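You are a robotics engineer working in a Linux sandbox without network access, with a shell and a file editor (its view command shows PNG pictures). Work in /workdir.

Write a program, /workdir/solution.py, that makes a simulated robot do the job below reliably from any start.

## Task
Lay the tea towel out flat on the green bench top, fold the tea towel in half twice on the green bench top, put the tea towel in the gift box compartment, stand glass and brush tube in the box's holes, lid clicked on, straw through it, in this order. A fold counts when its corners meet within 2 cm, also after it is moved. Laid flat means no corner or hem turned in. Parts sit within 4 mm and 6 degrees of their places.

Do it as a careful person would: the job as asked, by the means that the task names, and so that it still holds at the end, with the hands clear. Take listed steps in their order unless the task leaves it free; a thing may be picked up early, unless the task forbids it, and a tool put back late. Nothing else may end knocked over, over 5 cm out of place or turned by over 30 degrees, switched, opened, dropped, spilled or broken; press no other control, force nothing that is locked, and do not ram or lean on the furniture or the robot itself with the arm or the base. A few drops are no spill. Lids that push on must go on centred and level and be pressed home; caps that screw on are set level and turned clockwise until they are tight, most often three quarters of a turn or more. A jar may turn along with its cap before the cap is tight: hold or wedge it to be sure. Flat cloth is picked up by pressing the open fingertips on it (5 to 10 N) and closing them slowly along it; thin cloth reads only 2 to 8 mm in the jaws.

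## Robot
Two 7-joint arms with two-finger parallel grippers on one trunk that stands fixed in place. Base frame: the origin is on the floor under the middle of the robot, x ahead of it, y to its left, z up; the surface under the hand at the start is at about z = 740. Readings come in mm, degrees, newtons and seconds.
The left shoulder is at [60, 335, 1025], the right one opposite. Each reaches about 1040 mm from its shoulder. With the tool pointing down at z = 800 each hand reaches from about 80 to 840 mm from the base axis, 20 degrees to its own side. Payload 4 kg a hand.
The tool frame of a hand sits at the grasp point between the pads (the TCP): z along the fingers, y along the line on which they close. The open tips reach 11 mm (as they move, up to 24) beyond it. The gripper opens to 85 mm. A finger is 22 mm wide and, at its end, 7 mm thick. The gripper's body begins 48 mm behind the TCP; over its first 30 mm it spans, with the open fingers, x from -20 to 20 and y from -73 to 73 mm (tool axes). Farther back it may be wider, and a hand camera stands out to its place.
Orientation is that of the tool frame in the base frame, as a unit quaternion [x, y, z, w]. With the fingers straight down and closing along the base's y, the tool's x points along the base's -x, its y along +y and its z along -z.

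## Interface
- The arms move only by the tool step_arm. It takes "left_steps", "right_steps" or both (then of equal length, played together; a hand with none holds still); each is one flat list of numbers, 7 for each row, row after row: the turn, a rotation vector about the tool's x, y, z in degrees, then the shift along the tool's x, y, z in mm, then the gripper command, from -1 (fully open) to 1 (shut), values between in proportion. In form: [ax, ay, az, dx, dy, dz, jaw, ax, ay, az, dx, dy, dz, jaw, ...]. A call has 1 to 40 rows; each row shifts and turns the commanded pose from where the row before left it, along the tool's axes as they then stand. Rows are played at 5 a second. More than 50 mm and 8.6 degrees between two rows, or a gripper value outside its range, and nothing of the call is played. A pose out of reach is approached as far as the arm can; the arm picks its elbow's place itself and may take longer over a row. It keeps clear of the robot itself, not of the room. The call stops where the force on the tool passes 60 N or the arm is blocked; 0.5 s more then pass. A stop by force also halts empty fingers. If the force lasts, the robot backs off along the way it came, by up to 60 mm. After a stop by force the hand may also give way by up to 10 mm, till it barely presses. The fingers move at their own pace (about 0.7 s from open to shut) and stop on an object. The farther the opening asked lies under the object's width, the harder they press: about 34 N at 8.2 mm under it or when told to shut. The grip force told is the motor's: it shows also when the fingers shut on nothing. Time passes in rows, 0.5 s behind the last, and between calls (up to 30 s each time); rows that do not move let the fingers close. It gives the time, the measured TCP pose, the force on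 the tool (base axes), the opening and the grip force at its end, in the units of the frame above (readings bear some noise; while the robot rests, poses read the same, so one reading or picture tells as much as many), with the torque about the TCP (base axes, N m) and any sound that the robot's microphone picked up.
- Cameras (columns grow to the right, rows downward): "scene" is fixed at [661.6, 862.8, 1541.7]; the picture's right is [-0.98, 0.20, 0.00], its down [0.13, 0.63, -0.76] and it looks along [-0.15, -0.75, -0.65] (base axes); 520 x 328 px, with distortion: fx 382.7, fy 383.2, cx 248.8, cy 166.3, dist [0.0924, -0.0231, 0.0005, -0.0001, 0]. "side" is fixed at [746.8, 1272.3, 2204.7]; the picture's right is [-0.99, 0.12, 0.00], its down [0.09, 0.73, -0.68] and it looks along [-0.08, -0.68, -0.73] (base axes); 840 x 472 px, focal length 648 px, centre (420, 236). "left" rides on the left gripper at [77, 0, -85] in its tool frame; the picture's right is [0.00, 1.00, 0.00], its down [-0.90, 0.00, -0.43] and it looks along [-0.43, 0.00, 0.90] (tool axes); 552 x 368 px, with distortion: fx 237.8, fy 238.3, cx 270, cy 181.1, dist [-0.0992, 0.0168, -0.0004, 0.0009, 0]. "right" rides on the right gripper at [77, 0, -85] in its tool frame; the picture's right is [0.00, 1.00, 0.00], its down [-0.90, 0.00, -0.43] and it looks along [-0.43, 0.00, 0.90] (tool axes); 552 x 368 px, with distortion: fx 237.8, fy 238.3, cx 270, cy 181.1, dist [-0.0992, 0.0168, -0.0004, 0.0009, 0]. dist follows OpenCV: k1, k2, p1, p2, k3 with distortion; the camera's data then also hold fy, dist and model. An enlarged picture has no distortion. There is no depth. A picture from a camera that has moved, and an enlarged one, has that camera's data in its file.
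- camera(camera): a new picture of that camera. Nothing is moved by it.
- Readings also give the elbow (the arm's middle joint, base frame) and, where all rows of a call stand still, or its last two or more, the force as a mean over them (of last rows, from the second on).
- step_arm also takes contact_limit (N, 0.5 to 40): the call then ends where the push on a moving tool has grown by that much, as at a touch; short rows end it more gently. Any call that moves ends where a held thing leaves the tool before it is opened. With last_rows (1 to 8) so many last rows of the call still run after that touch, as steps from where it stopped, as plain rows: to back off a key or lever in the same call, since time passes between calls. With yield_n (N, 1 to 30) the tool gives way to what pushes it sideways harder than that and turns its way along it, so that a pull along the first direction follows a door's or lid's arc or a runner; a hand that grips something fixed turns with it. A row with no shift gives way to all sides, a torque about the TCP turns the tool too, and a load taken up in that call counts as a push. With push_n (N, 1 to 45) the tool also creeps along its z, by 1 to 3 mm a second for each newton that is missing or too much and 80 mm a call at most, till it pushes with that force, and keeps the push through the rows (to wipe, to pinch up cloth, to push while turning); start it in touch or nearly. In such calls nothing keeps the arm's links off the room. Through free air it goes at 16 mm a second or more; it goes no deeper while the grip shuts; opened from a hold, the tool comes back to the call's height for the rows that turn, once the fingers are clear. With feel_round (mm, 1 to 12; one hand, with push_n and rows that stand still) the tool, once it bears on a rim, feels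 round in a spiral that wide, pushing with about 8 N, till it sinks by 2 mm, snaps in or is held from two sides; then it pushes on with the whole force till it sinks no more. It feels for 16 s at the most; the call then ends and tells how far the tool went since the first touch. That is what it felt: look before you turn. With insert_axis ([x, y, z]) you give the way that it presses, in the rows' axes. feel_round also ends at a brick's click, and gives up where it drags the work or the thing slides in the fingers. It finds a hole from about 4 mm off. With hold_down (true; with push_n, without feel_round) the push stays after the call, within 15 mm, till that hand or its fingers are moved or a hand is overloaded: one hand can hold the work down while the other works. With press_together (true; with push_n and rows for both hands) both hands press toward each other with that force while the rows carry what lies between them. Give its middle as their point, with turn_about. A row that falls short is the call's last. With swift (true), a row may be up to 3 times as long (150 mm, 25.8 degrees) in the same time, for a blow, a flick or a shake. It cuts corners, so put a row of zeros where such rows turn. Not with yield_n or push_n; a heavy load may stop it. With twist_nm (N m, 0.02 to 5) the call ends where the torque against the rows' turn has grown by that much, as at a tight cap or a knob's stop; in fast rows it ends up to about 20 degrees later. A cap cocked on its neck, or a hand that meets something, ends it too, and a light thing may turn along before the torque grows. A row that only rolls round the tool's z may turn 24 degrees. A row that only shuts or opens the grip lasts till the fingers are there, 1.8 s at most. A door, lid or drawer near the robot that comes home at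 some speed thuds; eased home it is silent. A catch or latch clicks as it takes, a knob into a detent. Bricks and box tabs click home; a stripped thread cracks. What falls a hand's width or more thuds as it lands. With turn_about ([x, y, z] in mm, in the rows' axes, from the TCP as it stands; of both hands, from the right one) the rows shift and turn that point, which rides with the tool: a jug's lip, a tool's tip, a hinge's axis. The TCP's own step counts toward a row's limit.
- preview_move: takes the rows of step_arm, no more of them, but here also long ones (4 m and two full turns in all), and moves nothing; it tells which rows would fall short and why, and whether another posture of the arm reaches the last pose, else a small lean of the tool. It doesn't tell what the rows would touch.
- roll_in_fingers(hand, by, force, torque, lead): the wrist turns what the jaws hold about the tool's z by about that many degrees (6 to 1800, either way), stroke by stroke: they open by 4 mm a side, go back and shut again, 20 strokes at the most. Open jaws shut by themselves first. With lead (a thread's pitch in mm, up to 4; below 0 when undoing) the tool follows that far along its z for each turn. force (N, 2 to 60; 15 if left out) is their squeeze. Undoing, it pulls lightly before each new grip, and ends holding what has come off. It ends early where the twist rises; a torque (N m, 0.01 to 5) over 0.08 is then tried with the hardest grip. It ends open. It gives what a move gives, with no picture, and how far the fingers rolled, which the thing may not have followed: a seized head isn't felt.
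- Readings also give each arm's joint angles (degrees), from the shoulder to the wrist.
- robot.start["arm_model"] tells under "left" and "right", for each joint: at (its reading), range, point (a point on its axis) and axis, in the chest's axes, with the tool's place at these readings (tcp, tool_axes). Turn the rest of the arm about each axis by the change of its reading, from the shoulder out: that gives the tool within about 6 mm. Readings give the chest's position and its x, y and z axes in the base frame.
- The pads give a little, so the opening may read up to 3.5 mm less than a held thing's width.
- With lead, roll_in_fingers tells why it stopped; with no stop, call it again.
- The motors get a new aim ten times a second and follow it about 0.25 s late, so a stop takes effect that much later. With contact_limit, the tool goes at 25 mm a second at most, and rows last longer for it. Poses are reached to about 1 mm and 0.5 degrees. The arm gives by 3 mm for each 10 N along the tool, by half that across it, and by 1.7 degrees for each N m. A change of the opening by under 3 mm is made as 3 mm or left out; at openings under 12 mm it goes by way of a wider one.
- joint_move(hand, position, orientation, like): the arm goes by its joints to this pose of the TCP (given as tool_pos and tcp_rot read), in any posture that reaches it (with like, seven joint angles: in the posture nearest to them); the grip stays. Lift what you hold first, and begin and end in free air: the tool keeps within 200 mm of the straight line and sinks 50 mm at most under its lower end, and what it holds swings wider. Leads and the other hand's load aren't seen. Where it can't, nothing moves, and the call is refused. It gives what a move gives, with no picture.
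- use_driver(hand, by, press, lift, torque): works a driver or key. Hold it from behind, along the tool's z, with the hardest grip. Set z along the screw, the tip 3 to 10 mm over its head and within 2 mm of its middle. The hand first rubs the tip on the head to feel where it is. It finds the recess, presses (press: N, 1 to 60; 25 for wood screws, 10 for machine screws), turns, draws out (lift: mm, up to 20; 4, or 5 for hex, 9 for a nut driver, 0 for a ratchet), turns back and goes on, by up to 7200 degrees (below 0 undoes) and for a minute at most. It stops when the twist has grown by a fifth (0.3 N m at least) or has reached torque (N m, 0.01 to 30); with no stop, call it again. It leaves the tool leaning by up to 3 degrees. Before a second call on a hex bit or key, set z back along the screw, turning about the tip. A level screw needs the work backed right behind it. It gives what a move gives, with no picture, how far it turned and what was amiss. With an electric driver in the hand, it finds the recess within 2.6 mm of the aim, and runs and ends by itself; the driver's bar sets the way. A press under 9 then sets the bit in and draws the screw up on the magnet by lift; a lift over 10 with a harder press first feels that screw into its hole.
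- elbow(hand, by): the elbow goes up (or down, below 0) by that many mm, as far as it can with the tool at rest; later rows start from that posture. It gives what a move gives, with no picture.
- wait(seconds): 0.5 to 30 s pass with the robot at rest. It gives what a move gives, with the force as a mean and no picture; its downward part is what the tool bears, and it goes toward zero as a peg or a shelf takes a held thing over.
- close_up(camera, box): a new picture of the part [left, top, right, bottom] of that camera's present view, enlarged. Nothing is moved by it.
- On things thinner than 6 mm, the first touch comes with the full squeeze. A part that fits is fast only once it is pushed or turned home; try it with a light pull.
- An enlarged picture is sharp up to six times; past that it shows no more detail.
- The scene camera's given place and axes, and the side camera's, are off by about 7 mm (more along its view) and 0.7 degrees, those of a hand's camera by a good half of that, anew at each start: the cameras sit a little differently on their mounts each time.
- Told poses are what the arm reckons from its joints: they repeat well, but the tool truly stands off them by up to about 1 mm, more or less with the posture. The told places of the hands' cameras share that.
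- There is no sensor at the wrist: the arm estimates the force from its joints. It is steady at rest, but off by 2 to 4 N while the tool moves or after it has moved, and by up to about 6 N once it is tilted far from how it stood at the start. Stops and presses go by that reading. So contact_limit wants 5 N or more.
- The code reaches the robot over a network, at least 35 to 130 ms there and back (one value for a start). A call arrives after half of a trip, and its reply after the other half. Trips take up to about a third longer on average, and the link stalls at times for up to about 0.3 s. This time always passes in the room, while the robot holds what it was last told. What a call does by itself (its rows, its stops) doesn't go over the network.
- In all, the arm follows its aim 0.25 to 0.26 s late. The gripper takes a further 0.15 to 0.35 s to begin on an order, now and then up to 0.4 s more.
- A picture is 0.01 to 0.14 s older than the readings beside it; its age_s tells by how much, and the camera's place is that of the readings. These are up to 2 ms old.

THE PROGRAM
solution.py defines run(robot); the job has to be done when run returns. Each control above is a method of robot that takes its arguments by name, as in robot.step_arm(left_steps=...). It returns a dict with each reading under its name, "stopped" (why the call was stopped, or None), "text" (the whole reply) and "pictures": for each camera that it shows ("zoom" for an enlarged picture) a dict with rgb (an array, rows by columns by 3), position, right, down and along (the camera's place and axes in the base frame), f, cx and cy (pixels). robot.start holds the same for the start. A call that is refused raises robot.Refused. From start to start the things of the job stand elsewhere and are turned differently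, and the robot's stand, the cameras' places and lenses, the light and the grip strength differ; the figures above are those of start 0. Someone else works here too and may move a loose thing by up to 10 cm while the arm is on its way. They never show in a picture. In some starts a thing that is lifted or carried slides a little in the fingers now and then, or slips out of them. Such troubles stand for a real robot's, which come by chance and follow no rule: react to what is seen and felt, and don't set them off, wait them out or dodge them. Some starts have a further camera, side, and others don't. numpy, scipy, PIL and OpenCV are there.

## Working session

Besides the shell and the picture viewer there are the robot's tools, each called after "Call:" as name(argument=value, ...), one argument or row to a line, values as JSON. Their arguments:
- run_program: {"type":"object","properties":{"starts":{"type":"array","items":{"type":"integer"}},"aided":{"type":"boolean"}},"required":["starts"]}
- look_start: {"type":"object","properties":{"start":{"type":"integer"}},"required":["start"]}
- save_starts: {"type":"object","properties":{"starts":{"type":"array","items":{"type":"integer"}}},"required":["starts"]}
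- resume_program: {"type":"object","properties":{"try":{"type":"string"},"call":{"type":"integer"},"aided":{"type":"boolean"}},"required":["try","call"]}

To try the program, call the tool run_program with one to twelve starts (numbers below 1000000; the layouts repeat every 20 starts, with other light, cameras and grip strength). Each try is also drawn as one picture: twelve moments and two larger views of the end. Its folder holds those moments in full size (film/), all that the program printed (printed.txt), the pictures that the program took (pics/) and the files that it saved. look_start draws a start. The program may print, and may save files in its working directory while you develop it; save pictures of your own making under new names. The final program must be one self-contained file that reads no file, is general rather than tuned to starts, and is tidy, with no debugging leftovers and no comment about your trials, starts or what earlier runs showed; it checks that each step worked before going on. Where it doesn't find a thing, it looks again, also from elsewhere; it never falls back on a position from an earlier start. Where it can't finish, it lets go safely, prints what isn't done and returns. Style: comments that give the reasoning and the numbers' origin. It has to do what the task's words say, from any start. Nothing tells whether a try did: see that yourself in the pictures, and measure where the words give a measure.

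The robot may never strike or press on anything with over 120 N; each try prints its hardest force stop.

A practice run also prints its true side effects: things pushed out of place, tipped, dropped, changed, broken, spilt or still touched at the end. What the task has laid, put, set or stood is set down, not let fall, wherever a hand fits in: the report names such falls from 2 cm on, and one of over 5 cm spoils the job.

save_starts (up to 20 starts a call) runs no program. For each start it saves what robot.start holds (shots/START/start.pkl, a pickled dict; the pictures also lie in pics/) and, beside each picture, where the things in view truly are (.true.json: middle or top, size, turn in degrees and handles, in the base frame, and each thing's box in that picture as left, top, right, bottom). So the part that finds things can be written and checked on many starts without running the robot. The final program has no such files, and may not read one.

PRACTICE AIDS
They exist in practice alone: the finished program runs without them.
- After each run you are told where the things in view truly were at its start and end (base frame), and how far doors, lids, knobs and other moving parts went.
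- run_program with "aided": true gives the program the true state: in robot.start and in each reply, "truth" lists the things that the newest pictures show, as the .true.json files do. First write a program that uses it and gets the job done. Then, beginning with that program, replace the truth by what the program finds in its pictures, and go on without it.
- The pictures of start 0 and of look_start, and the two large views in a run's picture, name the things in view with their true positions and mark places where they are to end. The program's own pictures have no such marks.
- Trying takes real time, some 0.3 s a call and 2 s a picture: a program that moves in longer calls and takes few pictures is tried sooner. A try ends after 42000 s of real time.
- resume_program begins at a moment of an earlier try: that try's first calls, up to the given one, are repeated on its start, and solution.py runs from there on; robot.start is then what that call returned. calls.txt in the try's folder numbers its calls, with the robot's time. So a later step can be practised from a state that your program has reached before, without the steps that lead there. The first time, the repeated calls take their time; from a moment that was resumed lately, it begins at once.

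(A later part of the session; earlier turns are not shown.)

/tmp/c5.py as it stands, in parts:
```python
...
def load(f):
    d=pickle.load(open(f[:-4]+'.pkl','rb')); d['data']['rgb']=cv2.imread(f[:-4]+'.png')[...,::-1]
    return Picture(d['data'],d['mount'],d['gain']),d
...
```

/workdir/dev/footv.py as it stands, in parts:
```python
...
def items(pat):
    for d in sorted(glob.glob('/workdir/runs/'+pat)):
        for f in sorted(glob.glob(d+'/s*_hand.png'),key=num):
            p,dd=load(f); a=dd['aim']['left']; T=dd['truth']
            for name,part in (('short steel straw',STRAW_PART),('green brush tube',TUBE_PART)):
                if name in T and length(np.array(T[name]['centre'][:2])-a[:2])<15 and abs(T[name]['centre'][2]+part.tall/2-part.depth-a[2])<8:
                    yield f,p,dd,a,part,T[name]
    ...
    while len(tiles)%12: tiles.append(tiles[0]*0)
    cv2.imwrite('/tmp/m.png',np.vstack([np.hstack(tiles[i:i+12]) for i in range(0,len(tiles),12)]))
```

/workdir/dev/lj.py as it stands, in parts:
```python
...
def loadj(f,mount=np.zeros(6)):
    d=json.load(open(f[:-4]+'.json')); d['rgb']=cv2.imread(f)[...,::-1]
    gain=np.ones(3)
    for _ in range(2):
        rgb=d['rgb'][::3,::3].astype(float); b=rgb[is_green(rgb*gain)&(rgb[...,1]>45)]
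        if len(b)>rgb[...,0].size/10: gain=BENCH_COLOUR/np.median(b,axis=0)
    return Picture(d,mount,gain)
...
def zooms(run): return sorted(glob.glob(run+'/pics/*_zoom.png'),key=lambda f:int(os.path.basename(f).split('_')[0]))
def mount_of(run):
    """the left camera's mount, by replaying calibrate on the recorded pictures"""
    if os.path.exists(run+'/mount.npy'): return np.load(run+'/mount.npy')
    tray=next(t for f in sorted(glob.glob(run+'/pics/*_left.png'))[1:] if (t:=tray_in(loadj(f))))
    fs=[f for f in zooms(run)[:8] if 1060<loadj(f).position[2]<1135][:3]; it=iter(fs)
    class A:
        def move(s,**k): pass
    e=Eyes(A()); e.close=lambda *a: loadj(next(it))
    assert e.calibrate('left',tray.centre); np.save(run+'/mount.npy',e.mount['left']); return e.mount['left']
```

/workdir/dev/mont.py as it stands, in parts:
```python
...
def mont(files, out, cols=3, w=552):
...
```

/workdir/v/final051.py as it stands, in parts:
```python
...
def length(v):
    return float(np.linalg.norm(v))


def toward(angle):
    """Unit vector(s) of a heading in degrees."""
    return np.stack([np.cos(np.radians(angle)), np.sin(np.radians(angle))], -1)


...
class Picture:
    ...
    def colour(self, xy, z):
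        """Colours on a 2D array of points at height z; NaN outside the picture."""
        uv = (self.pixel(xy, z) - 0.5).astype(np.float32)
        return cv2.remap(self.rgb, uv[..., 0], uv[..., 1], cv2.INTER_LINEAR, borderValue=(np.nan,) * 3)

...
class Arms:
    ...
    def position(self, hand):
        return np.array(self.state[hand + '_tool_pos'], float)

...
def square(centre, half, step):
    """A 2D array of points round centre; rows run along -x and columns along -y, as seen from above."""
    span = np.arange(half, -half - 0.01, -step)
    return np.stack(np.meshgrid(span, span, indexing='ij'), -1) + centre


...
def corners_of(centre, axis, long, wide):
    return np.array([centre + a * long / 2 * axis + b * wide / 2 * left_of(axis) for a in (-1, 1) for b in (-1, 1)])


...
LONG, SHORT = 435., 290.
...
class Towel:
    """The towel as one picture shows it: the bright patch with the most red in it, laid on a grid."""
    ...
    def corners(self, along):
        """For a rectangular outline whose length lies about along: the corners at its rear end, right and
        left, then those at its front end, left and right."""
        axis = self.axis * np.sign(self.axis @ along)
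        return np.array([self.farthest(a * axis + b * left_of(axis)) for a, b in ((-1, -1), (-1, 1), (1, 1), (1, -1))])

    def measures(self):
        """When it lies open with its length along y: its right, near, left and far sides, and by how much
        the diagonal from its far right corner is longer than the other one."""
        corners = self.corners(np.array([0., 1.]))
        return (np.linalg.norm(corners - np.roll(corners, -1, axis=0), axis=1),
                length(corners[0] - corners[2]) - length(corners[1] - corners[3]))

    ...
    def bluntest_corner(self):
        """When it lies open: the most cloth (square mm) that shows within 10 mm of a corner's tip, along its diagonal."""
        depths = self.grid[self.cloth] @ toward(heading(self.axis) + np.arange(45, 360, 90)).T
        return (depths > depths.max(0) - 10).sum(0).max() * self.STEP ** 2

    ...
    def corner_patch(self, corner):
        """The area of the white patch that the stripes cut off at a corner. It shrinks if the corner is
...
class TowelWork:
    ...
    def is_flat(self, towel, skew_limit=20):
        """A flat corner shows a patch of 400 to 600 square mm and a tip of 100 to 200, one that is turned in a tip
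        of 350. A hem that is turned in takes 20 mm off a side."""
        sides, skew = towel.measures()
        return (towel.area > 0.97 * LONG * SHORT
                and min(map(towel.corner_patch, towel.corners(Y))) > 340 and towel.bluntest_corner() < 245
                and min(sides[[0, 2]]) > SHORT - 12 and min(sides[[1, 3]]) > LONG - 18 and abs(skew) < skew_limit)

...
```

Call:
run_program(
  starts=[1001,1003,1004,1008,1009,1011,1012,1014,1015,1016,1017,1019],
)

```text
start 1001: the program ran to its end; ended at 590 s after 284 calls; force stops 0; side effects: none; picture: runs/051_start1001/film.png
truly, at the start (base frame, mm): tea towel middle [424.0, 399.0, 760.0], its own corners [[540.0, 507.0, 751.0], [529.0, 403.0, 754.0], [305.0, 334.0, 741.0], [461.0, 445.0, 791.0]], 23% lying open; green bench top top [630.0, 230.0, 740.0], turned 90.0 degrees; gift box compartment top [624.0, -18.0, 744.0], turned 0.0 degrees; gift box middle [588.0, -18.0, 760.0], turned 0.0 degrees; gift glass middle [314.0, -31.0, 801.0], turned 89.0 degrees; short steel straw middle [313.0, -101.0, 822.0], turned 89.0 degrees; green brush tube middle [312.0, -157.0, 801.0], turned 89.0 degrees; dark gift lid middle [315.0, 51.0, 753.0], turned 89.0 degrees; narrow parts tray middle [313.0, -49.0, 754.0], turned -91.0 degrees
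truly, at the end (base frame, mm): tea towel middle [623.0, -16.0, 748.0], its own corners [[553.0, 83.0, 747.0], [552.0, 89.0, 745.0], [546.0, 79.0, 757.0], [546.0, 83.0, 750.0]], 27% lying open; green bench top top [630.0, 230.0, 740.0], turned 90.0 degrees; gift box compartment top [624.0, -17.0, 744.0], turned 0.0 degrees; gift box middle [588.0, -17.0, 760.0], turned 0.0 degrees; gift glass middle [478.0, -113.0, 800.0], turned 90.0 degrees; short steel straw middle [477.0, -114.0, 826.0], turned 99.0 degrees; green brush tube middle [479.0, -31.0, 800.0], turned 91.0 degrees; dark gift lid middle [478.0, -113.0, 855.0], turned 99.0 degrees; narrow parts tray middle [313.0, -49.0, 754.0], turned -91.0 degrees
The gift box is packed.

start 1003: the program ran to its end; ended at 708 s after 331 calls; force stops 0; side effects: none; picture: runs/051_start1003/film.png
truly, at the start (base frame, mm): tea towel middle [375.0, 412.0, 762.0], its own corners [[497.0, 489.0, 753.0], [481.0, 415.0, 741.0], [270.0, 330.0, 741.0], [430.0, 448.0, 788.0]], 24% lying open; green bench top top [630.0, 230.0, 740.0], turned 90.0 degrees; gift box compartment top [601.0, 103.0, 744.0], turned 103.0 degrees; gift box middle [609.0, 68.0, 760.0], turned 103.0 degrees; gift glass middle [291.0, -44.0, 801.0], turned 90.0 degrees; short steel straw middle [291.0, -114.0, 822.0], turned 90.0 degrees; green brush tube middle [291.0, -170.0, 801.0], turned 90.0 degrees; dark gift lid middle [291.0, 38.0, 753.0], turned 90.0 degrees; narrow parts tray middle [291.0, -62.0, 754.0], turned -90.0 degrees
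truly, at the end (base frame, mm): tea towel middle [603.0, 111.0, 748.0], its own corners [[484.0, 158.0, 752.0], [487.0, 159.0, 751.0], [489.0, 156.0, 748.0], [492.0, 161.0, 748.0]], 26% lying open; green bench top top [630.0, 230.0, 740.0], turned 90.0 degrees; gift box compartment top [602.0, 103.0, 744.0], turned 103.0 degrees; gift box middle [610.0, 68.0, 760.0], turned 103.0 degrees; gift glass middle [728.0, -18.0, 800.0], turned 155.0 degrees; short steel straw middle [727.0, -17.0, 827.0], turned 152.0 degrees; green brush tube middle [650.0, -36.0, 800.0], turned 115.0 degrees; dark gift lid middle [728.0, -18.0, 857.0], turned 152.0 degrees; narrow parts tray middle [291.0, -62.0, 754.0], turned -90.0 degrees
The gift box is packed.

start 1004: the program ran to its end; ended at 415 s after 207 calls; force stops 0; side effects: none; picture: runs/051_start1004/film.png
truly, at the start (base frame, mm): tea towel middle [502.0, 482.0, 760.0], its own corners [[609.0, 583.0, 765.0], [577.0, 494.0, 743.0], [408.0, 396.0, 741.0], [581.0, 525.0, 775.0]], 22% lying open; green bench top top [680.0, 280.0, 740.0], turned 90.0 degrees; gift box compartment top [653.0, -5.0, 744.0], turned -71.0 degrees; gift box middle [641.0, 29.0, 760.0], turned -71.0 degrees; gift glass middle [366.0, -46.0, 801.0], turned 89.0 degrees; short steel straw middle [365.0, -117.0, 822.0], turned 89.0 degrees; green brush tube middle [364.0, -172.0, 801.0], turned 89.0 degrees; dark gift lid middle [368.0, 35.0, 753.0], turned 89.0 degrees; narrow parts tray middle [366.0, -64.0, 754.0], turned -91.0 degrees
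truly, at the end (base frame, mm): tea towel middle [652.0, 2.0, 748.0], its own corners [[532.0, 33.0, 747.0], [531.0, 35.0, 745.0], [532.0, 34.0, 751.0], [537.0, 34.0, 748.0]], 26% lying open; green bench top top [680.0, 280.0, 740.0], turned 90.0 degrees; gift box compartment top [653.0, -4.0, 744.0], turned -71.0 degrees; gift box middle [641.0, 30.0, 760.0], turned -71.0 degrees; gift glass middle [516.0, 104.0, 800.0], turned 99.0 degrees; short steel straw middle [516.0, 104.0, 826.0], turned 99.0 degrees; green brush tube middle [591.0, 129.0, 800.0], turned 100.0 degrees; dark gift lid middle [517.0, 103.0, 857.0], turned 99.0 degrees; narrow parts tray middle [366.0, -64.0, 754.0], turned -91.0 degrees
The gift box is packed.

start 1008: the program ran to its end; ended at 523 s after 250 calls; force stops 0; side effects: none; picture: runs/051_start1008/film.png
truly, at the start (base frame, mm): tea towel middle [455.0, 444.0, 768.0], its own corners [[553.0, 548.0, 760.0], [540.0, 455.0, 747.0], [389.0, 351.0, 741.0], [433.0, 521.0, 775.0]], 18% lying open; green bench top top [630.0, 230.0, 740.0], turned 90.0 degrees; gift box compartment top [709.0, 21.0, 744.0], turned 11.0 degrees; gift box middle [674.0, 14.0, 760.0], turned 11.0 degrees; gift glass middle [317.0, -59.0, 801.0], turned 91.0 degrees; short steel straw middle [318.0, -129.0, 822.0], turned 91.0 degrees; green brush tube middle [319.0, -185.0, 801.0], turned 91.0 degrees; dark gift lid middle [315.0, 23.0, 753.0], turned 91.0 degrees; narrow parts tray middle [317.0, -77.0, 754.0], turned -89.0 degrees
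truly, at the end (base frame, mm): tea towel middle [704.0, 13.0, 747.0], its own corners [[616.0, 95.0, 754.0], [617.0, 98.0, 754.0], [617.0, 105.0, 747.0], [617.0, 107.0, 745.0]], 26% lying open; green bench top top [630.0, 230.0, 740.0], turned 90.0 degrees; gift box compartment top [709.0, 23.0, 744.0], turned 11.0 degrees; gift box middle [674.0, 16.0, 760.0], turned 11.0 degrees; gift glass middle [585.0, -98.0, 800.0], turned 101.0 degrees; short steel straw middle [584.0, -97.0, 826.0], turned 100.0 degrees; green brush tube middle [569.0, -20.0, 800.0], turned 101.0 degrees; dark gift lid middle [585.0, -98.0, 855.0], turned 100.0 degrees; narrow parts tray middle [316.0, -77.0, 754.0], turned -89.0 degrees
The gift box is packed.

start 1009: the program ran to its end; ended at 393 s after 208 calls; force stops 0; side effects: none; picture: runs/051_start1009/film.png
truly, at the start (base frame, mm): tea towel middle [489.0, 417.0, 761.0], its own corners [[629.0, 481.0, 751.0], [611.0, 406.0, 741.0], [372.0, 345.0, 741.0], [468.0, 497.0, 754.0]], 23% lying open; green bench top top [630.0, 230.0, 740.0], turned 90.0 degrees; gift box compartment top [547.0, 77.0, 744.0], turned 93.0 degrees; gift box middle [549.0, 41.0, 760.0], turned 93.0 degrees; gift glass middle [324.0, -96.0, 801.0], turned 90.0 degrees; short steel straw middle [325.0, -166.0, 822.0], turned 90.0 degrees; green brush tube middle [325.0, -222.0, 801.0], turned 90.0 degrees; dark gift lid middle [324.0, -14.0, 753.0], turned 90.0 degrees; narrow parts tray middle [324.0, -114.0, 754.0], turned -90.0 degrees
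truly, at the end (base frame, mm): tea towel middle [548.0, 90.0, 751.0], its own corners [[441.0, 149.0, 748.0], [443.0, 154.0, 749.0], [441.0, 153.0, 745.0], [449.0, 151.0, 747.0]], 25% lying open; green bench top top [630.0, 230.0, 740.0], turned 90.0 degrees; gift box compartment top [547.0, 77.0, 744.0], turned 93.0 degrees; gift box middle [549.0, 41.0, 760.0], turned 93.0 degrees; gift glass middle [649.0, -64.0, 800.0], turned 124.0 degrees; short steel straw middle [649.0, -63.0, 827.0], turned 118.0 degrees; green brush tube middle [569.0, -68.0, 800.0], turned 100.0 degrees; dark gift lid middle [649.0, -64.0, 855.0], turned 123.0 degrees; narrow parts tray middle [324.0, -114.0, 754.0], turned -90.0 degrees
The gift box is packed.

start 1011: the program ran to its end; ended at 500 s after 239 calls; force stops 0; side effects: none; picture: runs/051_start1011/film.png
truly, at the start (base frame, mm): tea towel middle [402.0, 439.0, 764.0], its own corners [[496.0, 541.0, 749.0], [497.0, 487.0, 749.0], [367.0, 381.0, 820.0], [454.0, 518.0, 778.0]], 20% lying open; green bench top top [630.0, 230.0, 740.0], turned 90.0 degrees; gift box compartment top [594.0, 78.0, 744.0], turned 114.0 degrees; gift box middle [609.0, 45.0, 760.0], turned 114.0 degrees; gift glass middle [300.0, -78.0, 801.0], turned 92.0 degrees; short steel straw middle [302.0, -148.0, 822.0], turned 92.0 degrees; green brush tube middle [304.0, -204.0, 801.0], turned 92.0 degrees; dark gift lid middle [297.0, 4.0, 753.0], turned 92.0 degrees; narrow parts tray middle [300.0, -96.0, 754.0], turned -88.0 degrees
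truly, at the end (base frame, mm): tea towel middle [593.0, 89.0, 749.0], its own corners [[469.0, 102.0, 754.0], [476.0, 109.0, 760.0], [470.0, 108.0, 752.0], [478.0, 107.0, 751.0]], 26% lying open; green bench top top [630.0, 230.0, 740.0], turned 90.0 degrees; gift box compartment top [594.0, 78.0, 744.0], turned 114.0 degrees; gift box middle [609.0, 45.0, 760.0], turned 114.0 degrees; gift glass middle [742.0, -16.0, 800.0], turned 152.0 degrees; short steel straw middle [741.0, -16.0, 826.0], turned 153.0 degrees; green brush tube middle [669.0, -49.0, 800.0], turned 135.0 degrees; dark gift lid middle [742.0, -16.0, 855.0], turned 153.0 degrees; narrow parts tray middle [300.0, -96.0, 754.0], turned -88.0 degrees
The gift box is packed.

start 1012: the program ran to its end; ended at 540 s after 263 calls; force stops 0; side effects: none; picture: runs/051_start1012/film.png
truly, at the start (base frame, mm): tea towel middle [459.0, 380.0, 762.0], its own corners [[592.0, 455.0, 757.0], [560.0, 375.0, 743.0], [359.0, 328.0, 741.0], [433.0, 436.0, 763.0]], 23% lying open; green bench top top [630.0, 230.0, 740.0], turned 90.0 degrees; gift box compartment top [568.0, -44.0, 744.0], turned -72.0 degrees; gift box middle [557.0, -10.0, 760.0], turned -72.0 degrees; gift glass middle [297.0, -73.0, 801.0], turned 92.0 degrees; short steel straw middle [299.0, -143.0, 822.0], turned 92.0 degrees; green brush tube middle [302.0, -199.0, 801.0], turned 92.0 degrees; dark gift lid middle [293.0, 9.0, 753.0], turned 92.0 degrees; narrow parts tray middle [297.0, -91.0, 754.0], turned -88.0 degrees
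truly, at the end (base frame, mm): tea towel middle [569.0, -37.0, 748.0], its own corners [[453.0, 3.0, 752.0], [454.0, 3.0, 759.0], [452.0, 7.0, 745.0], [452.0, 7.0, 747.0]], 26% lying open; green bench top top [630.0, 230.0, 740.0], turned 90.0 degrees; gift box compartment top [567.0, -43.0, 744.0], turned -72.0 degrees; gift box middle [556.0, -9.0, 760.0], turned -72.0 degrees; gift glass middle [431.0, 67.0, 800.0], turned 99.0 degrees; short steel straw middle [431.0, 66.0, 826.0], turned 100.0 degrees; green brush tube middle [507.0, 91.0, 800.0], turned 100.0 degrees; dark gift lid middle [431.0, 67.0, 855.0], turned 100.0 degrees; narrow parts tray middle [297.0, -91.0, 754.0], turned -88.0 degrees
The gift box is packed.

start 1014: the program ran to its end; ended at 712 s after 328 calls; force stops 0; side effects: none; picture: runs/051_start1014/film.png
truly, at the start (base frame, mm): tea towel middle [418.0, 414.0, 763.0], its own corners [[509.0, 533.0, 757.0], [511.0, 452.0, 741.0], [336.0, 317.0, 741.0], [471.0, 474.0, 782.0]], 22% lying open; green bench top top [630.0, 230.0, 740.0], turned 90.0 degrees; gift box compartment top [565.0, 40.0, 744.0], turned 114.0 degrees; gift box middle [580.0, 7.0, 760.0], turned 114.0 degrees; gift glass middle [306.0, -44.0, 801.0], turned 96.0 degrees; short steel straw middle [313.0, -114.0, 822.0], turned 96.0 degrees; green brush tube middle [319.0, -169.0, 801.0], turned 96.0 degrees; dark gift lid middle [297.0, 37.0, 753.0], turned 96.0 degrees; narrow parts tray middle [308.0, -62.0, 754.0], turned -84.0 degrees
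truly, at the end (base frame, mm): tea towel middle [566.0, 47.0, 748.0], its own corners [[444.0, 71.0, 755.0], [445.0, 69.0, 753.0], [443.0, 68.0, 749.0], [443.0, 68.0, 747.0]], 27% lying open; green bench top top [630.0, 230.0, 740.0], turned 90.0 degrees; gift box compartment top [564.0, 40.0, 744.0], turned 114.0 degrees; gift box middle [579.0, 7.0, 760.0], turned 114.0 degrees; gift glass middle [710.0, -55.0, 800.0], turned 150.0 degrees; short steel straw middle [711.0, -56.0, 827.0], turned 149.0 degrees; green brush tube middle [637.0, -87.0, 800.0], turned 137.0 degrees; dark gift lid middle [710.0, -55.0, 857.0], turned 149.0 degrees; narrow parts tray middle [308.0, -62.0, 754.0], turned -84.0 degrees
The gift box is packed.

start 1015: the program ran to its end; ended at 2033 s after 793 calls; force stops 0; side effects: none; picture: runs/051_start1015/film.png
truly, at the start (base frame, mm): tea towel middle [411.0, 395.0, 761.0], its own corners [[540.0, 489.0, 760.0], [531.0, 405.0, 741.0], [334.0, 366.0, 741.0], [347.0, 464.0, 744.0]], 24% lying open; green bench top top [630.0, 230.0, 740.0], turned 90.0 degrees; gift box compartment top [587.0, 130.0, 744.0], turned 92.0 degrees; gift box middle [588.0, 94.0, 760.0], turned 92.0 degrees; gift glass middle [339.0, -64.0, 801.0], turned 90.0 degrees; short steel straw middle [340.0, -134.0, 822.0], turned 90.0 degrees; green brush tube middle [340.0, -190.0, 801.0], turned 90.0 degrees; dark gift lid middle [339.0, 18.0, 753.0], turned 90.0 degrees; narrow parts tray middle [339.0, -82.0, 754.0], turned -90.0 degrees
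truly, at the end (base frame, mm): tea towel middle [511.0, 511.0, 742.0], its own corners [[627.0, 749.0, 742.0], [357.0, 695.0, 755.0], [395.0, 273.0, 741.0], [668.0, 332.0, 747.0]], 99% lying open; green bench top top [630.0, 230.0, 740.0], turned 90.0 degrees; gift box compartment top [587.0, 130.0, 744.0], turned 92.0 degrees; gift box middle [588.0, 94.0, 760.0], turned 92.0 degrees; gift glass middle [339.0, -64.0, 801.0], turned 90.0 degrees; short steel straw middle [340.0, -134.0, 822.0], turned 90.0 degrees; green brush tube middle [340.0, -190.0, 801.0], turned 90.0 degrees; dark gift lid middle [339.0, 18.0, 753.0], turned 90.0 degrees
Stopped: the towel does not lie flat. Not done: the towel, folded twice, in the box; the glass in its hole; the brush tube in its hole; the lid on the glass; the straw through the lid.

start 1016: the program ran to its end; ended at 579 s after 281 calls; force stops 0; side effects: none; picture: runs/051_start1016/film.png
truly, at the start (base frame, mm): tea towel middle [469.0, 420.0, 760.0], its own corners [[582.0, 521.0, 766.0], [568.0, 446.0, 750.0], [395.0, 293.0, 741.0], [496.0, 473.0, 776.0]], 23% lying open; green bench top top [630.0, 230.0, 740.0], turned 90.0 degrees; gift box compartment top [551.0, 123.0, 744.0], turned 86.0 degrees; gift box middle [549.0, 87.0, 760.0], turned 86.0 degrees; gift glass middle [299.0, -66.0, 801.0], turned 87.0 degrees; short steel straw middle [295.0, -135.0, 822.0], turned 87.0 degrees; green brush tube middle [292.0, -191.0, 801.0], turned 87.0 degrees; dark gift lid middle [304.0, 16.0, 753.0], turned 87.0 degrees; narrow parts tray middle [298.0, -84.0, 754.0], turned -93.0 degrees
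truly, at the end (base frame, mm): tea towel middle [547.0, 131.0, 751.0], its own corners [[447.0, 201.0, 748.0], [451.0, 206.0, 749.0], [447.0, 203.0, 745.0], [453.0, 203.0, 747.0]], 25% lying open; green bench top top [630.0, 230.0, 740.0], turned 90.0 degrees; gift box compartment top [551.0, 124.0, 744.0], turned 86.0 degrees; gift box middle [549.0, 88.0, 760.0], turned 86.0 degrees; gift glass middle [637.0, -28.0, 800.0], turned 107.0 degrees; short steel straw middle [638.0, -27.0, 826.0], turned 107.0 degrees; green brush tube middle [557.0, -22.0, 800.0], turned 99.0 degrees; dark gift lid middle [638.0, -28.0, 857.0], turned 107.0 degrees; narrow parts tray middle [299.0, -84.0, 754.0], turned -93.0 degrees
The gift box is packed.

start 1017: the program ran to its end; ended at 431 s after 219 calls; force stops 0; side effects: none; picture: runs/051_start1017/film.png
truly, at the start (base frame, mm): tea towel middle [469.0, 459.0, 764.0], its own corners [[600.0, 538.0, 751.0], [566.0, 437.0, 741.0], [380.0, 459.0, 742.0], [510.0, 503.0, 779.0]], 21% lying open; green bench top top [630.0, 230.0, 740.0], turned 90.0 degrees; gift box compartment top [573.0, -38.0, 744.0], turned -80.0 degrees; gift box middle [567.0, -2.0, 760.0], turned -80.0 degrees; gift glass middle [304.0, -61.0, 801.0], turned 94.0 degrees; short steel straw middle [309.0, -131.0, 822.0], turned 94.0 degrees; green brush tube middle [313.0, -187.0, 801.0], turned 94.0 degrees; dark gift lid middle [298.0, 21.0, 753.0], turned 94.0 degrees; narrow parts tray middle [305.0, -79.0, 754.0], turned -86.0 degrees
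truly, at the end (base frame, mm): tea towel middle [577.0, -29.0, 748.0], its own corners [[464.0, 22.0, 750.0], [471.0, 23.0, 751.0], [460.0, 21.0, 747.0], [469.0, 20.0, 748.0]], 26% lying open; green bench top top [630.0, 230.0, 740.0], turned 90.0 degrees; gift box compartment top [573.0, -38.0, 744.0], turned -80.0 degrees; gift box middle [567.0, -2.0, 760.0], turned -80.0 degrees; gift glass middle [455.0, 91.0, 800.0], turned 105.0 degrees; short steel straw middle [456.0, 92.0, 827.0], turned 99.0 degrees; green brush tube middle [533.0, 104.0, 800.0], turned 101.0 degrees; dark gift lid middle [455.0, 91.0, 857.0], turned 100.0 degrees; narrow parts tray middle [304.0, -79.0, 754.0], turned -86.0 degrees
The gift box is packed.

start 1019: the program ran to its end; ended at 516 s after 257 calls; force stops 0; side effects: none; picture: runs/051_start1019/film.png
truly, at the start (base frame, mm): tea towel middle [481.0, 544.0, 763.0], its own corners [[607.0, 625.0, 750.0], [598.0, 544.0, 741.0], [358.0, 498.0, 741.0], [539.0, 574.0, 787.0]], 24% lying open; green bench top top [630.0, 330.0, 740.0], turned 90.0 degrees; gift box compartment top [578.0, 47.0, 744.0], turned -87.0 degrees; gift box middle [576.0, 83.0, 760.0], turned -87.0 degrees; gift glass middle [304.0, 44.0, 801.0], turned 87.0 degrees; short steel straw middle [301.0, -26.0, 822.0], turned 87.0 degrees; green brush tube middle [298.0, -82.0, 801.0], turned 87.0 degrees; dark gift lid middle [309.0, 126.0, 753.0], turned 87.0 degrees; narrow parts tray middle [304.0, 26.0, 754.0], turned -93.0 degrees
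truly, at the end (base frame, mm): tea towel middle [582.0, 63.0, 749.0], its own corners [[477.0, 131.0, 750.0], [475.0, 129.0, 748.0], [479.0, 129.0, 746.0], [473.0, 124.0, 745.0]], 26% lying open; green bench top top [630.0, 330.0, 740.0], turned 90.0 degrees; gift box compartment top [578.0, 47.0, 744.0], turned -87.0 degrees; gift box middle [576.0, 83.0, 760.0], turned -87.0 degrees; gift glass middle [477.0, 189.0, 800.0], turned 97.0 degrees; short steel straw middle [477.0, 190.0, 827.0], turned 91.0 degrees; green brush tube middle [557.0, 193.0, 800.0], turned 99.0 degrees; dark gift lid middle [477.0, 189.0, 857.0], turned 99.0 degrees; narrow parts tray middle [304.0, 26.0, 754.0], turned -93.0 degrees
The gift box is packed.
```

```bash
cd /workdir; for d in runs/051_*; do echo $d $(tail -1 $d/calls.txt) $(cat $d/printed.txt); done
```

```text
runs/051_start1001 284 589.9 s close_up The gift box is packed.
runs/051_start1003 331 708.3 s close_up The gift box is packed.
runs/051_start1004 207 415.4 s close_up The gift box is packed.
runs/051_start1008 250 523.4 s close_up The gift box is packed.
runs/051_start1009 208 393.2 s close_up The gift box is packed.
runs/051_start1011 239 499.7 s close_up The gift box is packed.
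runs/051_start1012 263 540.4 s close_up The gift box is packed.
runs/051_start1014 328 712.3 s close_up The gift box is packed.
runs/051_start1015 793 2033.1 s step_arm Stopped: the towel does not lie flat. Not done: the towel, folded twice, in the box; the glass in its hole; the brush tube in its hole; the lid on the glass; the straw through the lid.
runs/051_start1016 281 578.8 s close_up The gift box is packed.
runs/051_start1017 219 431.2 s close_up The gift box is packed.
runs/051_start1019 257 516.2 s close_up The gift box is packed.
```

```bash
cd /workdir; diff solution.py v/final051.py && echo same; python3 - <<'E'
import numpy as np
R={1001:([[553,83,747],[552,89,745],[546,79,757],[546,83,750]],(588,-17,0),(478,-113),(479,-31),(478,-113),(477,-114)),
1003:([[484,158,752],[487,159,751],[489,156,748],[492,161,748]],(610,68,103),(728,-18),(650,-36),(728,-18),(727,-17)),
1004:([[532,33,747],[531,35,745],[532,34,751],[537,34,748]],(641,30,-71),(516,104),(591,129),(517,103),(516,104)),
1008:([[616,95,754],[617,98,754],[617,105,747],[617,107,745]],(674,16,11),(585,-98),(569,-20),(585,-98),(584,-97)),
1009:([[441,149,748],[443,154,749],[441,153,745],[449,151,747]],(549,41,93),(649,-64),(569,-68),(649,-64),(649,-63)),
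1011:([[469,102,754],[476,109,760],[470,108,752],[478,107,751]],(609,45,114),(742,-16),(669,-49),(742,-16),(741,-16)),
1012:([[453,3,752],[454,3,759],[452,7,745],[452,7,747]],(556,-9,-72),(431,67),(507,91),(431,67),(431,66)),
1014:([[444,71,755],[445,69,753],[443,68,749],[443,68,747]],(579,7,114),(710,-55),(637,-87),(710,-55),(711,-56)),
1016:([[447,201,748],[451,206,749],[447,203,745],[453,203,747]],(549,88,86),(637,-28),(557,-22),(638,-28),(638,-27)),
1017:([[464,22,750],[471,23,751],[460,21,747],[469,20,748]],(567,-2,-80),(455,91),(533,104),(455,91),(456,92)),
1019:([[477,131,750],[475,129,748],[479,129,746],[473,124,745]],(576,83,-87),(477,189),(557,193),(477,189),(477,190))}
for s,(c,b,g,t,l,w) in R.items():
    c=np.array(c,float); a=np.radians(b[2]); M=np.array([[np.cos(a),np.sin(a)],[-np.sin(a),np.cos(a)]]); f=lambda p:(M@(np.array(p)-b[:2])).round().tolist()
    print(s,'corners',round(max(np.linalg.norm(p-q) for p in c for q in c),1),'glass',f(g),'tube',f(t),'lid-glass',np.subtract(l,g),'straw-lid',np.subtract(w,l))
E
grep -h -E "^LID|CHECK the lid|TEXT.*(snap|click)" runs/04[23]_*/log.txt | cut -c1-160 | head -50
```

```text
same
1001 corners 16.7 glass [-110.0, -96.0] tube [-109.0, -14.0] lid-glass [0 0] straw-lid [-1 -1]
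1003 corners 9.4 glass [-110.0, -96.0] tube [-110.0, -16.0] lid-glass [0 0] straw-lid [-1  1]
1004 corners 6.8 glass [-111.0, -94.0] tube [-110.0, -15.0] lid-glass [ 1 -1] straw-lid [-1  1]
1008 corners 15.0 glass [-109.0, -95.0] tube [-110.0, -15.0] lid-glass [0 0] straw-lid [-1  1]
1009 corners 8.5 glass [-110.0, -94.0] tube [-110.0, -14.0] lid-glass [0 0] straw-lid [0 1]
1011 corners 11.6 glass [-110.0, -97.0] tube [-110.0, -17.0] lid-glass [0 0] straw-lid [-1  0]
1012 corners 14.7 glass [-111.0, -95.0] tube [-110.0, -16.0] lid-glass [0 0] straw-lid [ 0 -1]
1014 corners 8.6 glass [-110.0, -94.0] tube [-109.0, -15.0] lid-glass [0 0] straw-lid [ 1 -1]
1016 corners 6.5 glass [-110.0, -96.0] tube [-109.0, -16.0] lid-glass [1 0] straw-lid [0 1]
1017 corners 11.9 glass [-111.0, -94.0] tube [-110.0, -15.0] lid-glass [0 0] straw-lid [1 1]
1019 corners 9.5 glass [-111.0, -93.0] tube [-111.0, -13.0] lid-glass [0 0] straw-lid [0 1]
CHECK the lid [0.4, -0.1] 864.0 [([608.0, -67.0, 857.0], 0)]
  TEXT heard: snap
CHECK the lid [-0.0, -0.2] 863.6 [([608.0, -67.0, 857.0], 0)]
LID True [848.0, 865.0]
CHECK the lid [0.0, 0.5] 866.6 [([517.0, 94.0, 857.0], 0)]
  TEXT heard: snap
CHECK the lid [0.7, -0.1] 866.0 [([517.0, 94.0, 857.0], 0)]
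LID True [848.0, 865.0]
CHECK the lid [-0.3, 0.1] 864.9 [([471.0, 61.0, 857.0], 0)]
  TEXT heard: snap
CHECK the lid [0.6, -0.4] 864.8 [([472.0, 60.0, 857.0], 0)]
LID True [848.0, 865.0]
CHECK the lid [0.5, 0.2] 864.5 [([455.0, -27.0, 857.0], 0)]
  TEXT heard: snap
CHECK the lid [0.5, -0.5] 864.4 [([455.0, -28.0, 857.0], 0)]
LID True [848.0, 865.0]
CHECK the lid [0.6, -0.5] 863.7 [([686.0, -13.0, 857.0], 0)]
  TEXT heard: snap
CHECK the lid [0.0, 0.0] 862.4 [([687.0, -13.0, 855.0], 0)]
LID True [847.0, 864.0]
CHECK the lid [-0.3, 0.3] 865.8 [([436.0, 53.0, 857.0], 0)]
  TEXT heard: snap
CHECK the lid [0.4, -0.3] 866.1 [([437.0, 53.0, 857.0], 0)]
LID True [848.0, 865.0]
CHECK the lid [-0.1, 0.4] 866.2 [([444.0, 77.0, 857.0], 0)]
  TEXT heard: snap
CHECK the lid [0.1, -0.6] 865.9 [([444.0, 77.0, 857.0], 0)]
LID True [848.0, 865.0]
CHECK the lid [-0.4, 0.3] 866.0 [([606.0, -67.0, 857.0], 0)]
  TEXT heard: snap
CHECK the lid [0.7, -0.4] 864.8 [([607.0, -68.0, 855.0], 0)]
LID True [847.0, 864.0]
CHECK the lid [-0.0, 0.3] 865.5 [([727.0, -15.0, 857.0], 0)]
  TEXT heard: snap
CHECK the lid [0.1, -0.4] 864.0 [([728.0, -15.0, 855.0], 0)]
LID True [847.0, 864.0]
CHECK the lid [0.5, -0.0] 865.9 [([487.0, 118.0, 857.0], 0)]
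  TEXT heard: snap
CHECK the lid [0.1, -0.3] 865.9 [([487.0, 118.0, 857.0], 0)]
LID True [848.0, 865.0]
CHECK the lid [-0.1, 0.1] 865.6 [([472.0, 62.0, 857.0], 0)]
  TEXT heard: snap
CHECK the lid [1.2, -0.7] 865.8 [([473.0, 61.0, 857.0], 0)]
LID True [848.0, 865.0]
CHECK the lid [-0.5, 0.1] 865.7 [([586.0, -100.0, 857.0], 0)]
  TEXT heard: snap
CHECK the lid [0.4, -0.5] 865.5 [([587.0, -101.0, 857.0], 0)]
LID True [848.0, 865.0]
CHECK the lid [0.2, -0.0] 865.0 [([455.0, -28.0, 857.0], 0)]
  TEXT heard: snap
```

View /workdir/runs/051_start1015/film.png

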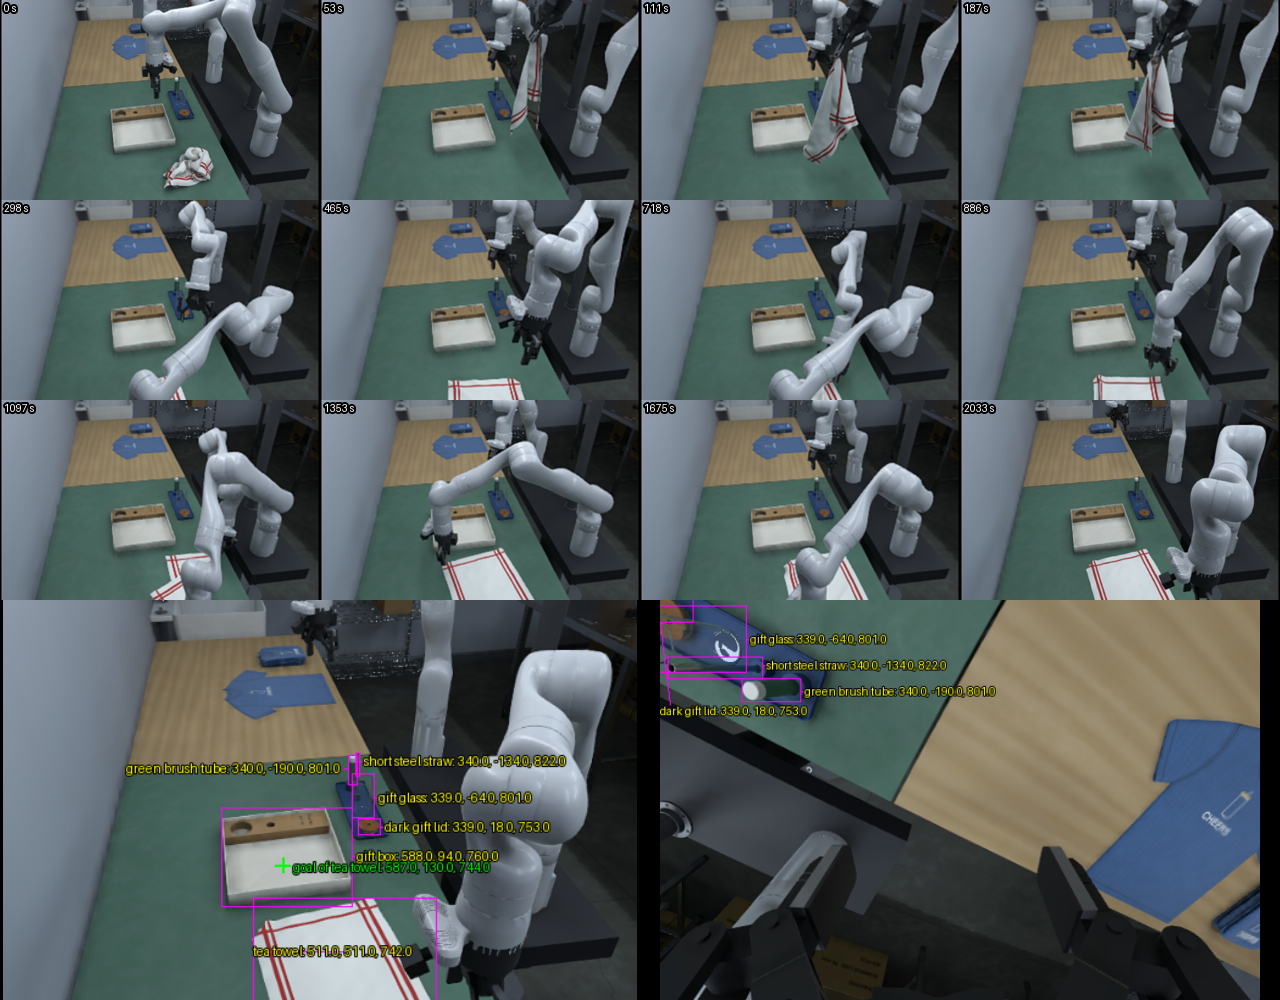

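View /workdir/runs/051_start1004/film.png

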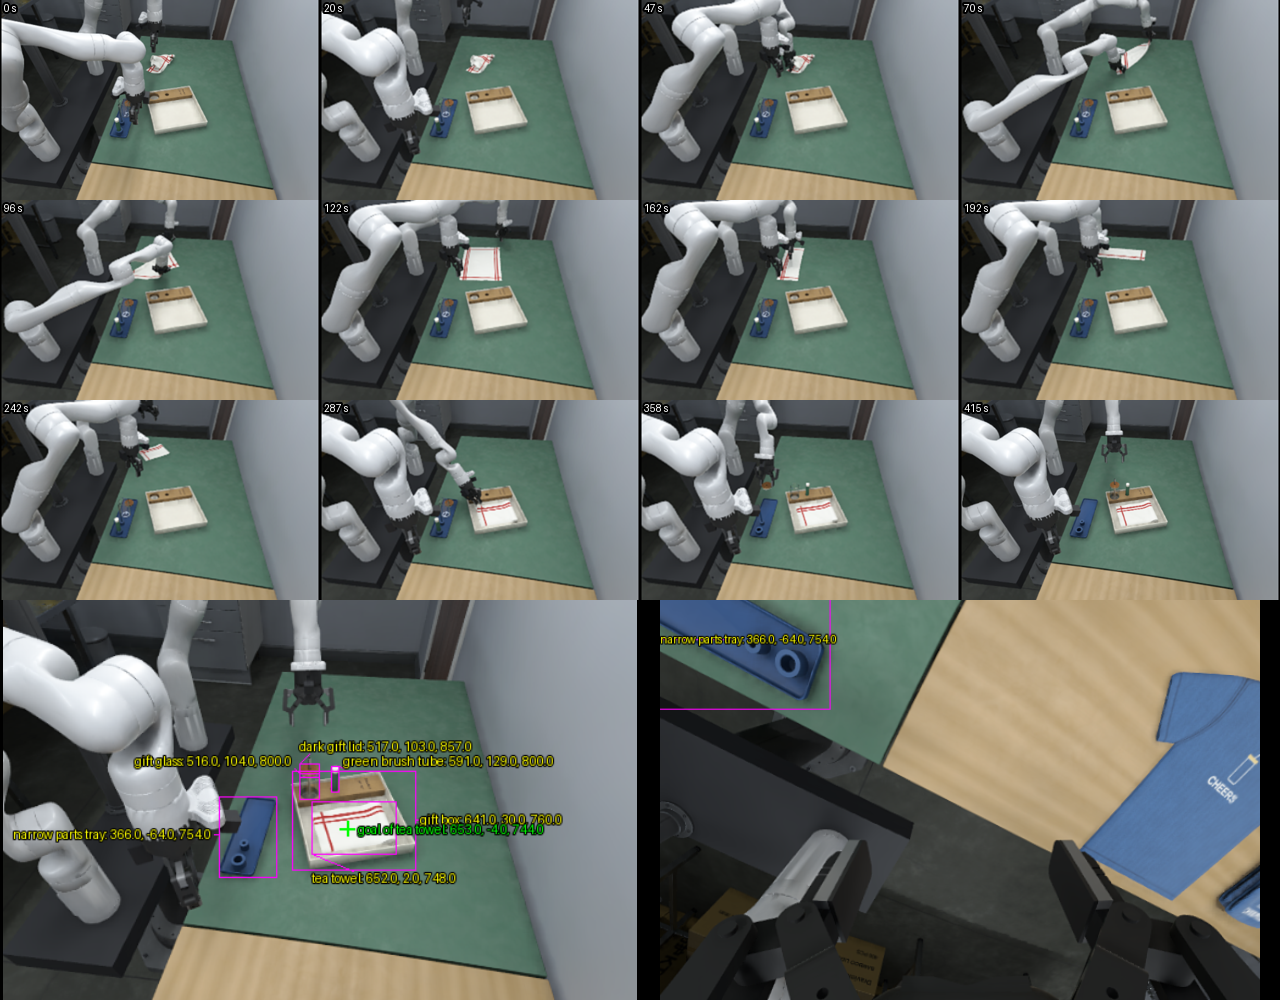

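```bash
cd /workdir; cat > /tmp/s1015.py <<'E'
import sys; sys.path.insert(0,'dev')
exec(open('dev/lj.py').read()); from mont import mont
run='runs/051_start1015'; m=mount_of(run); T={int(l.split()[0]):l.split()[1] for l in open(run+'/calls.txt')}
box=None; ax=toward(92.); 
class B: corners=corners_of(np.array([588.,94.]),ax,300,290)
ims=[]
for f in zooms(run)[6:]:
    d=json.load(open(f[:-4]+'.json'))
    if abs(d['position'][2]-1170)>6: continue
    p=loadj(f,m); t=Towel(p,p.position[:2],225,B)
    if not t.seen or not t.whole or t.area<0.85*LONG*SHORT or length(t.centre-p.position[:2])>200: continue
    s,k=t.measures(); n=os.path.basename(f).split('_')[0]
    flat=TowelWork.is_flat(None,t)
    print(n,round(t.area/LONG/SHORT,3),[int(t.corner_patch(c)) for c in t.corners(Y)],int(t.bluntest_corner()),s.astype(int),round(k),'FLAT' if flat else '')
    g=square(t.centre,260,2.)[50:-50]; im=np.nan_to_num(p.colour(g,743.)).clip(0,255).astype(np.uint8)[...,::-1].copy(); cv2.putText(im,n+(' F' if flat else ''),(100,85),0,0.6,(0,0,0),2); ims.append(im)
mont(ims,'/tmp/m.png',7,230)
E
timeout 400 python3 /tmp/s1015.py
```

```text
179 0.949 [0, 189, 429, 182] 270 [227 437 295 411] 0 
184 0.968 [0, 168, 434, 303] 391 [237 439 296 419] -6 
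188 0.96 [0, 162, 425, 312] 371 [238 440 276 434] -5 
218 0.97 [150, 315, 499, 423] 371 [282 416 289 424] 36 
223 1.023 [398, 312, 519, 411] 409 [280 430 291 436] 26 
228 1.027 [393, 326, 438, 445] 432 [297 411 292 439] 24 
263 0.88 [2, 231, 474, 128] 328 [210 440 276 412] -3 
355 0.97 [274, 423, 229, 225] 281 [267 425 283 429] -35 
359 1.023 [364, 389, 193, 470] 360 [279 422 293 440] -29 
363 1.025 [360, 409, 222, 522] 348 [279 422 293 439] -26 
392 0.908 [33, 560, 306, 15] 324 [258 423 262 442] -8 
396 0.92 [256, 560, 317, 15] 337 [265 423 261 444] -12 
400 0.921 [225, 537, 308, 9] 308 [269 421 261 442] -13 
430 0.897 [54, 438, 265, 281] 256 [262 430 249 424] -45 
463 0.925 [4, 519, 312, 49] 351 [244 420 280 447] -22 
468 0.967 [96, 506, 330, 391] 384 [261 433 277 441] -13 
472 1.011 [382, 517, 306, 488] 373 [282 435 279 432] -13 
500 0.998 [290, 470, 438, 326] 369 [279 438 288 417] -7 
504 1.027 [317, 454, 461, 533] 375 [277 438 297 438] -5 
508 1.024 [328, 456, 438, 537] 407 [276 438 295 439] -4 
538 0.929 [429, 537, 326, 263] 378 [283 418 277 418] -34 
542 0.98 [490, 526, 335, 360] 405 [293 420 294 413] -7 
546 0.989 [515, 508, 326, 355] 373 [293 421 294 416] -2 
575 0.95 [112, 441, 366, 193] 220 [271 436 287 405] -31 
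579 1.017 [351, 441, 317, 531] 364 [275 431 291 437] -24 
583 1.03 [369, 461, 351, 526] 384 [296 434 290 420] -23 
640 0.974 [119, 472, 402, 171] 317 [270 438 285 414] -20 
644 1.024 [351, 465, 330, 504] 384 [276 438 289 433] -18 
649 1.025 [351, 468, 308, 549] 373 [277 433 288 438] -19 
676 0.936 [483, 564, 319, 119] 342 [283 420 259 435] -1 
681 0.973 [490, 537, 326, 202] 335 [295 420 270 438] 6 
685 0.967 [497, 555, 312, 240] 328 [294 417 276 430] 0 
712 1.0 [9, 468, 330, 393] 474 [291 433 291 385] -31 
717 1.015 [114, 447, 310, 499] 600 [253 430 292 439] -19 
721 1.024 [108, 420, 335, 499] 591 [278 430 291 418] -20 
750 0.876 [31, 562, 276, 276] 294 [248 421 256 434] -41 
777 0.886 [4, 427, 324, 0] 312 [258 433 226 450] 12 
810 0.869 [18, 546, 306, 0] 429 [246 434 219 447] 10 
844 0.92 [105, 468, 279, 234] 294 [255 426 253 427] -53 
848 0.979 [128, 472, 281, 184] 463 [259 423 275 435] -44 
```

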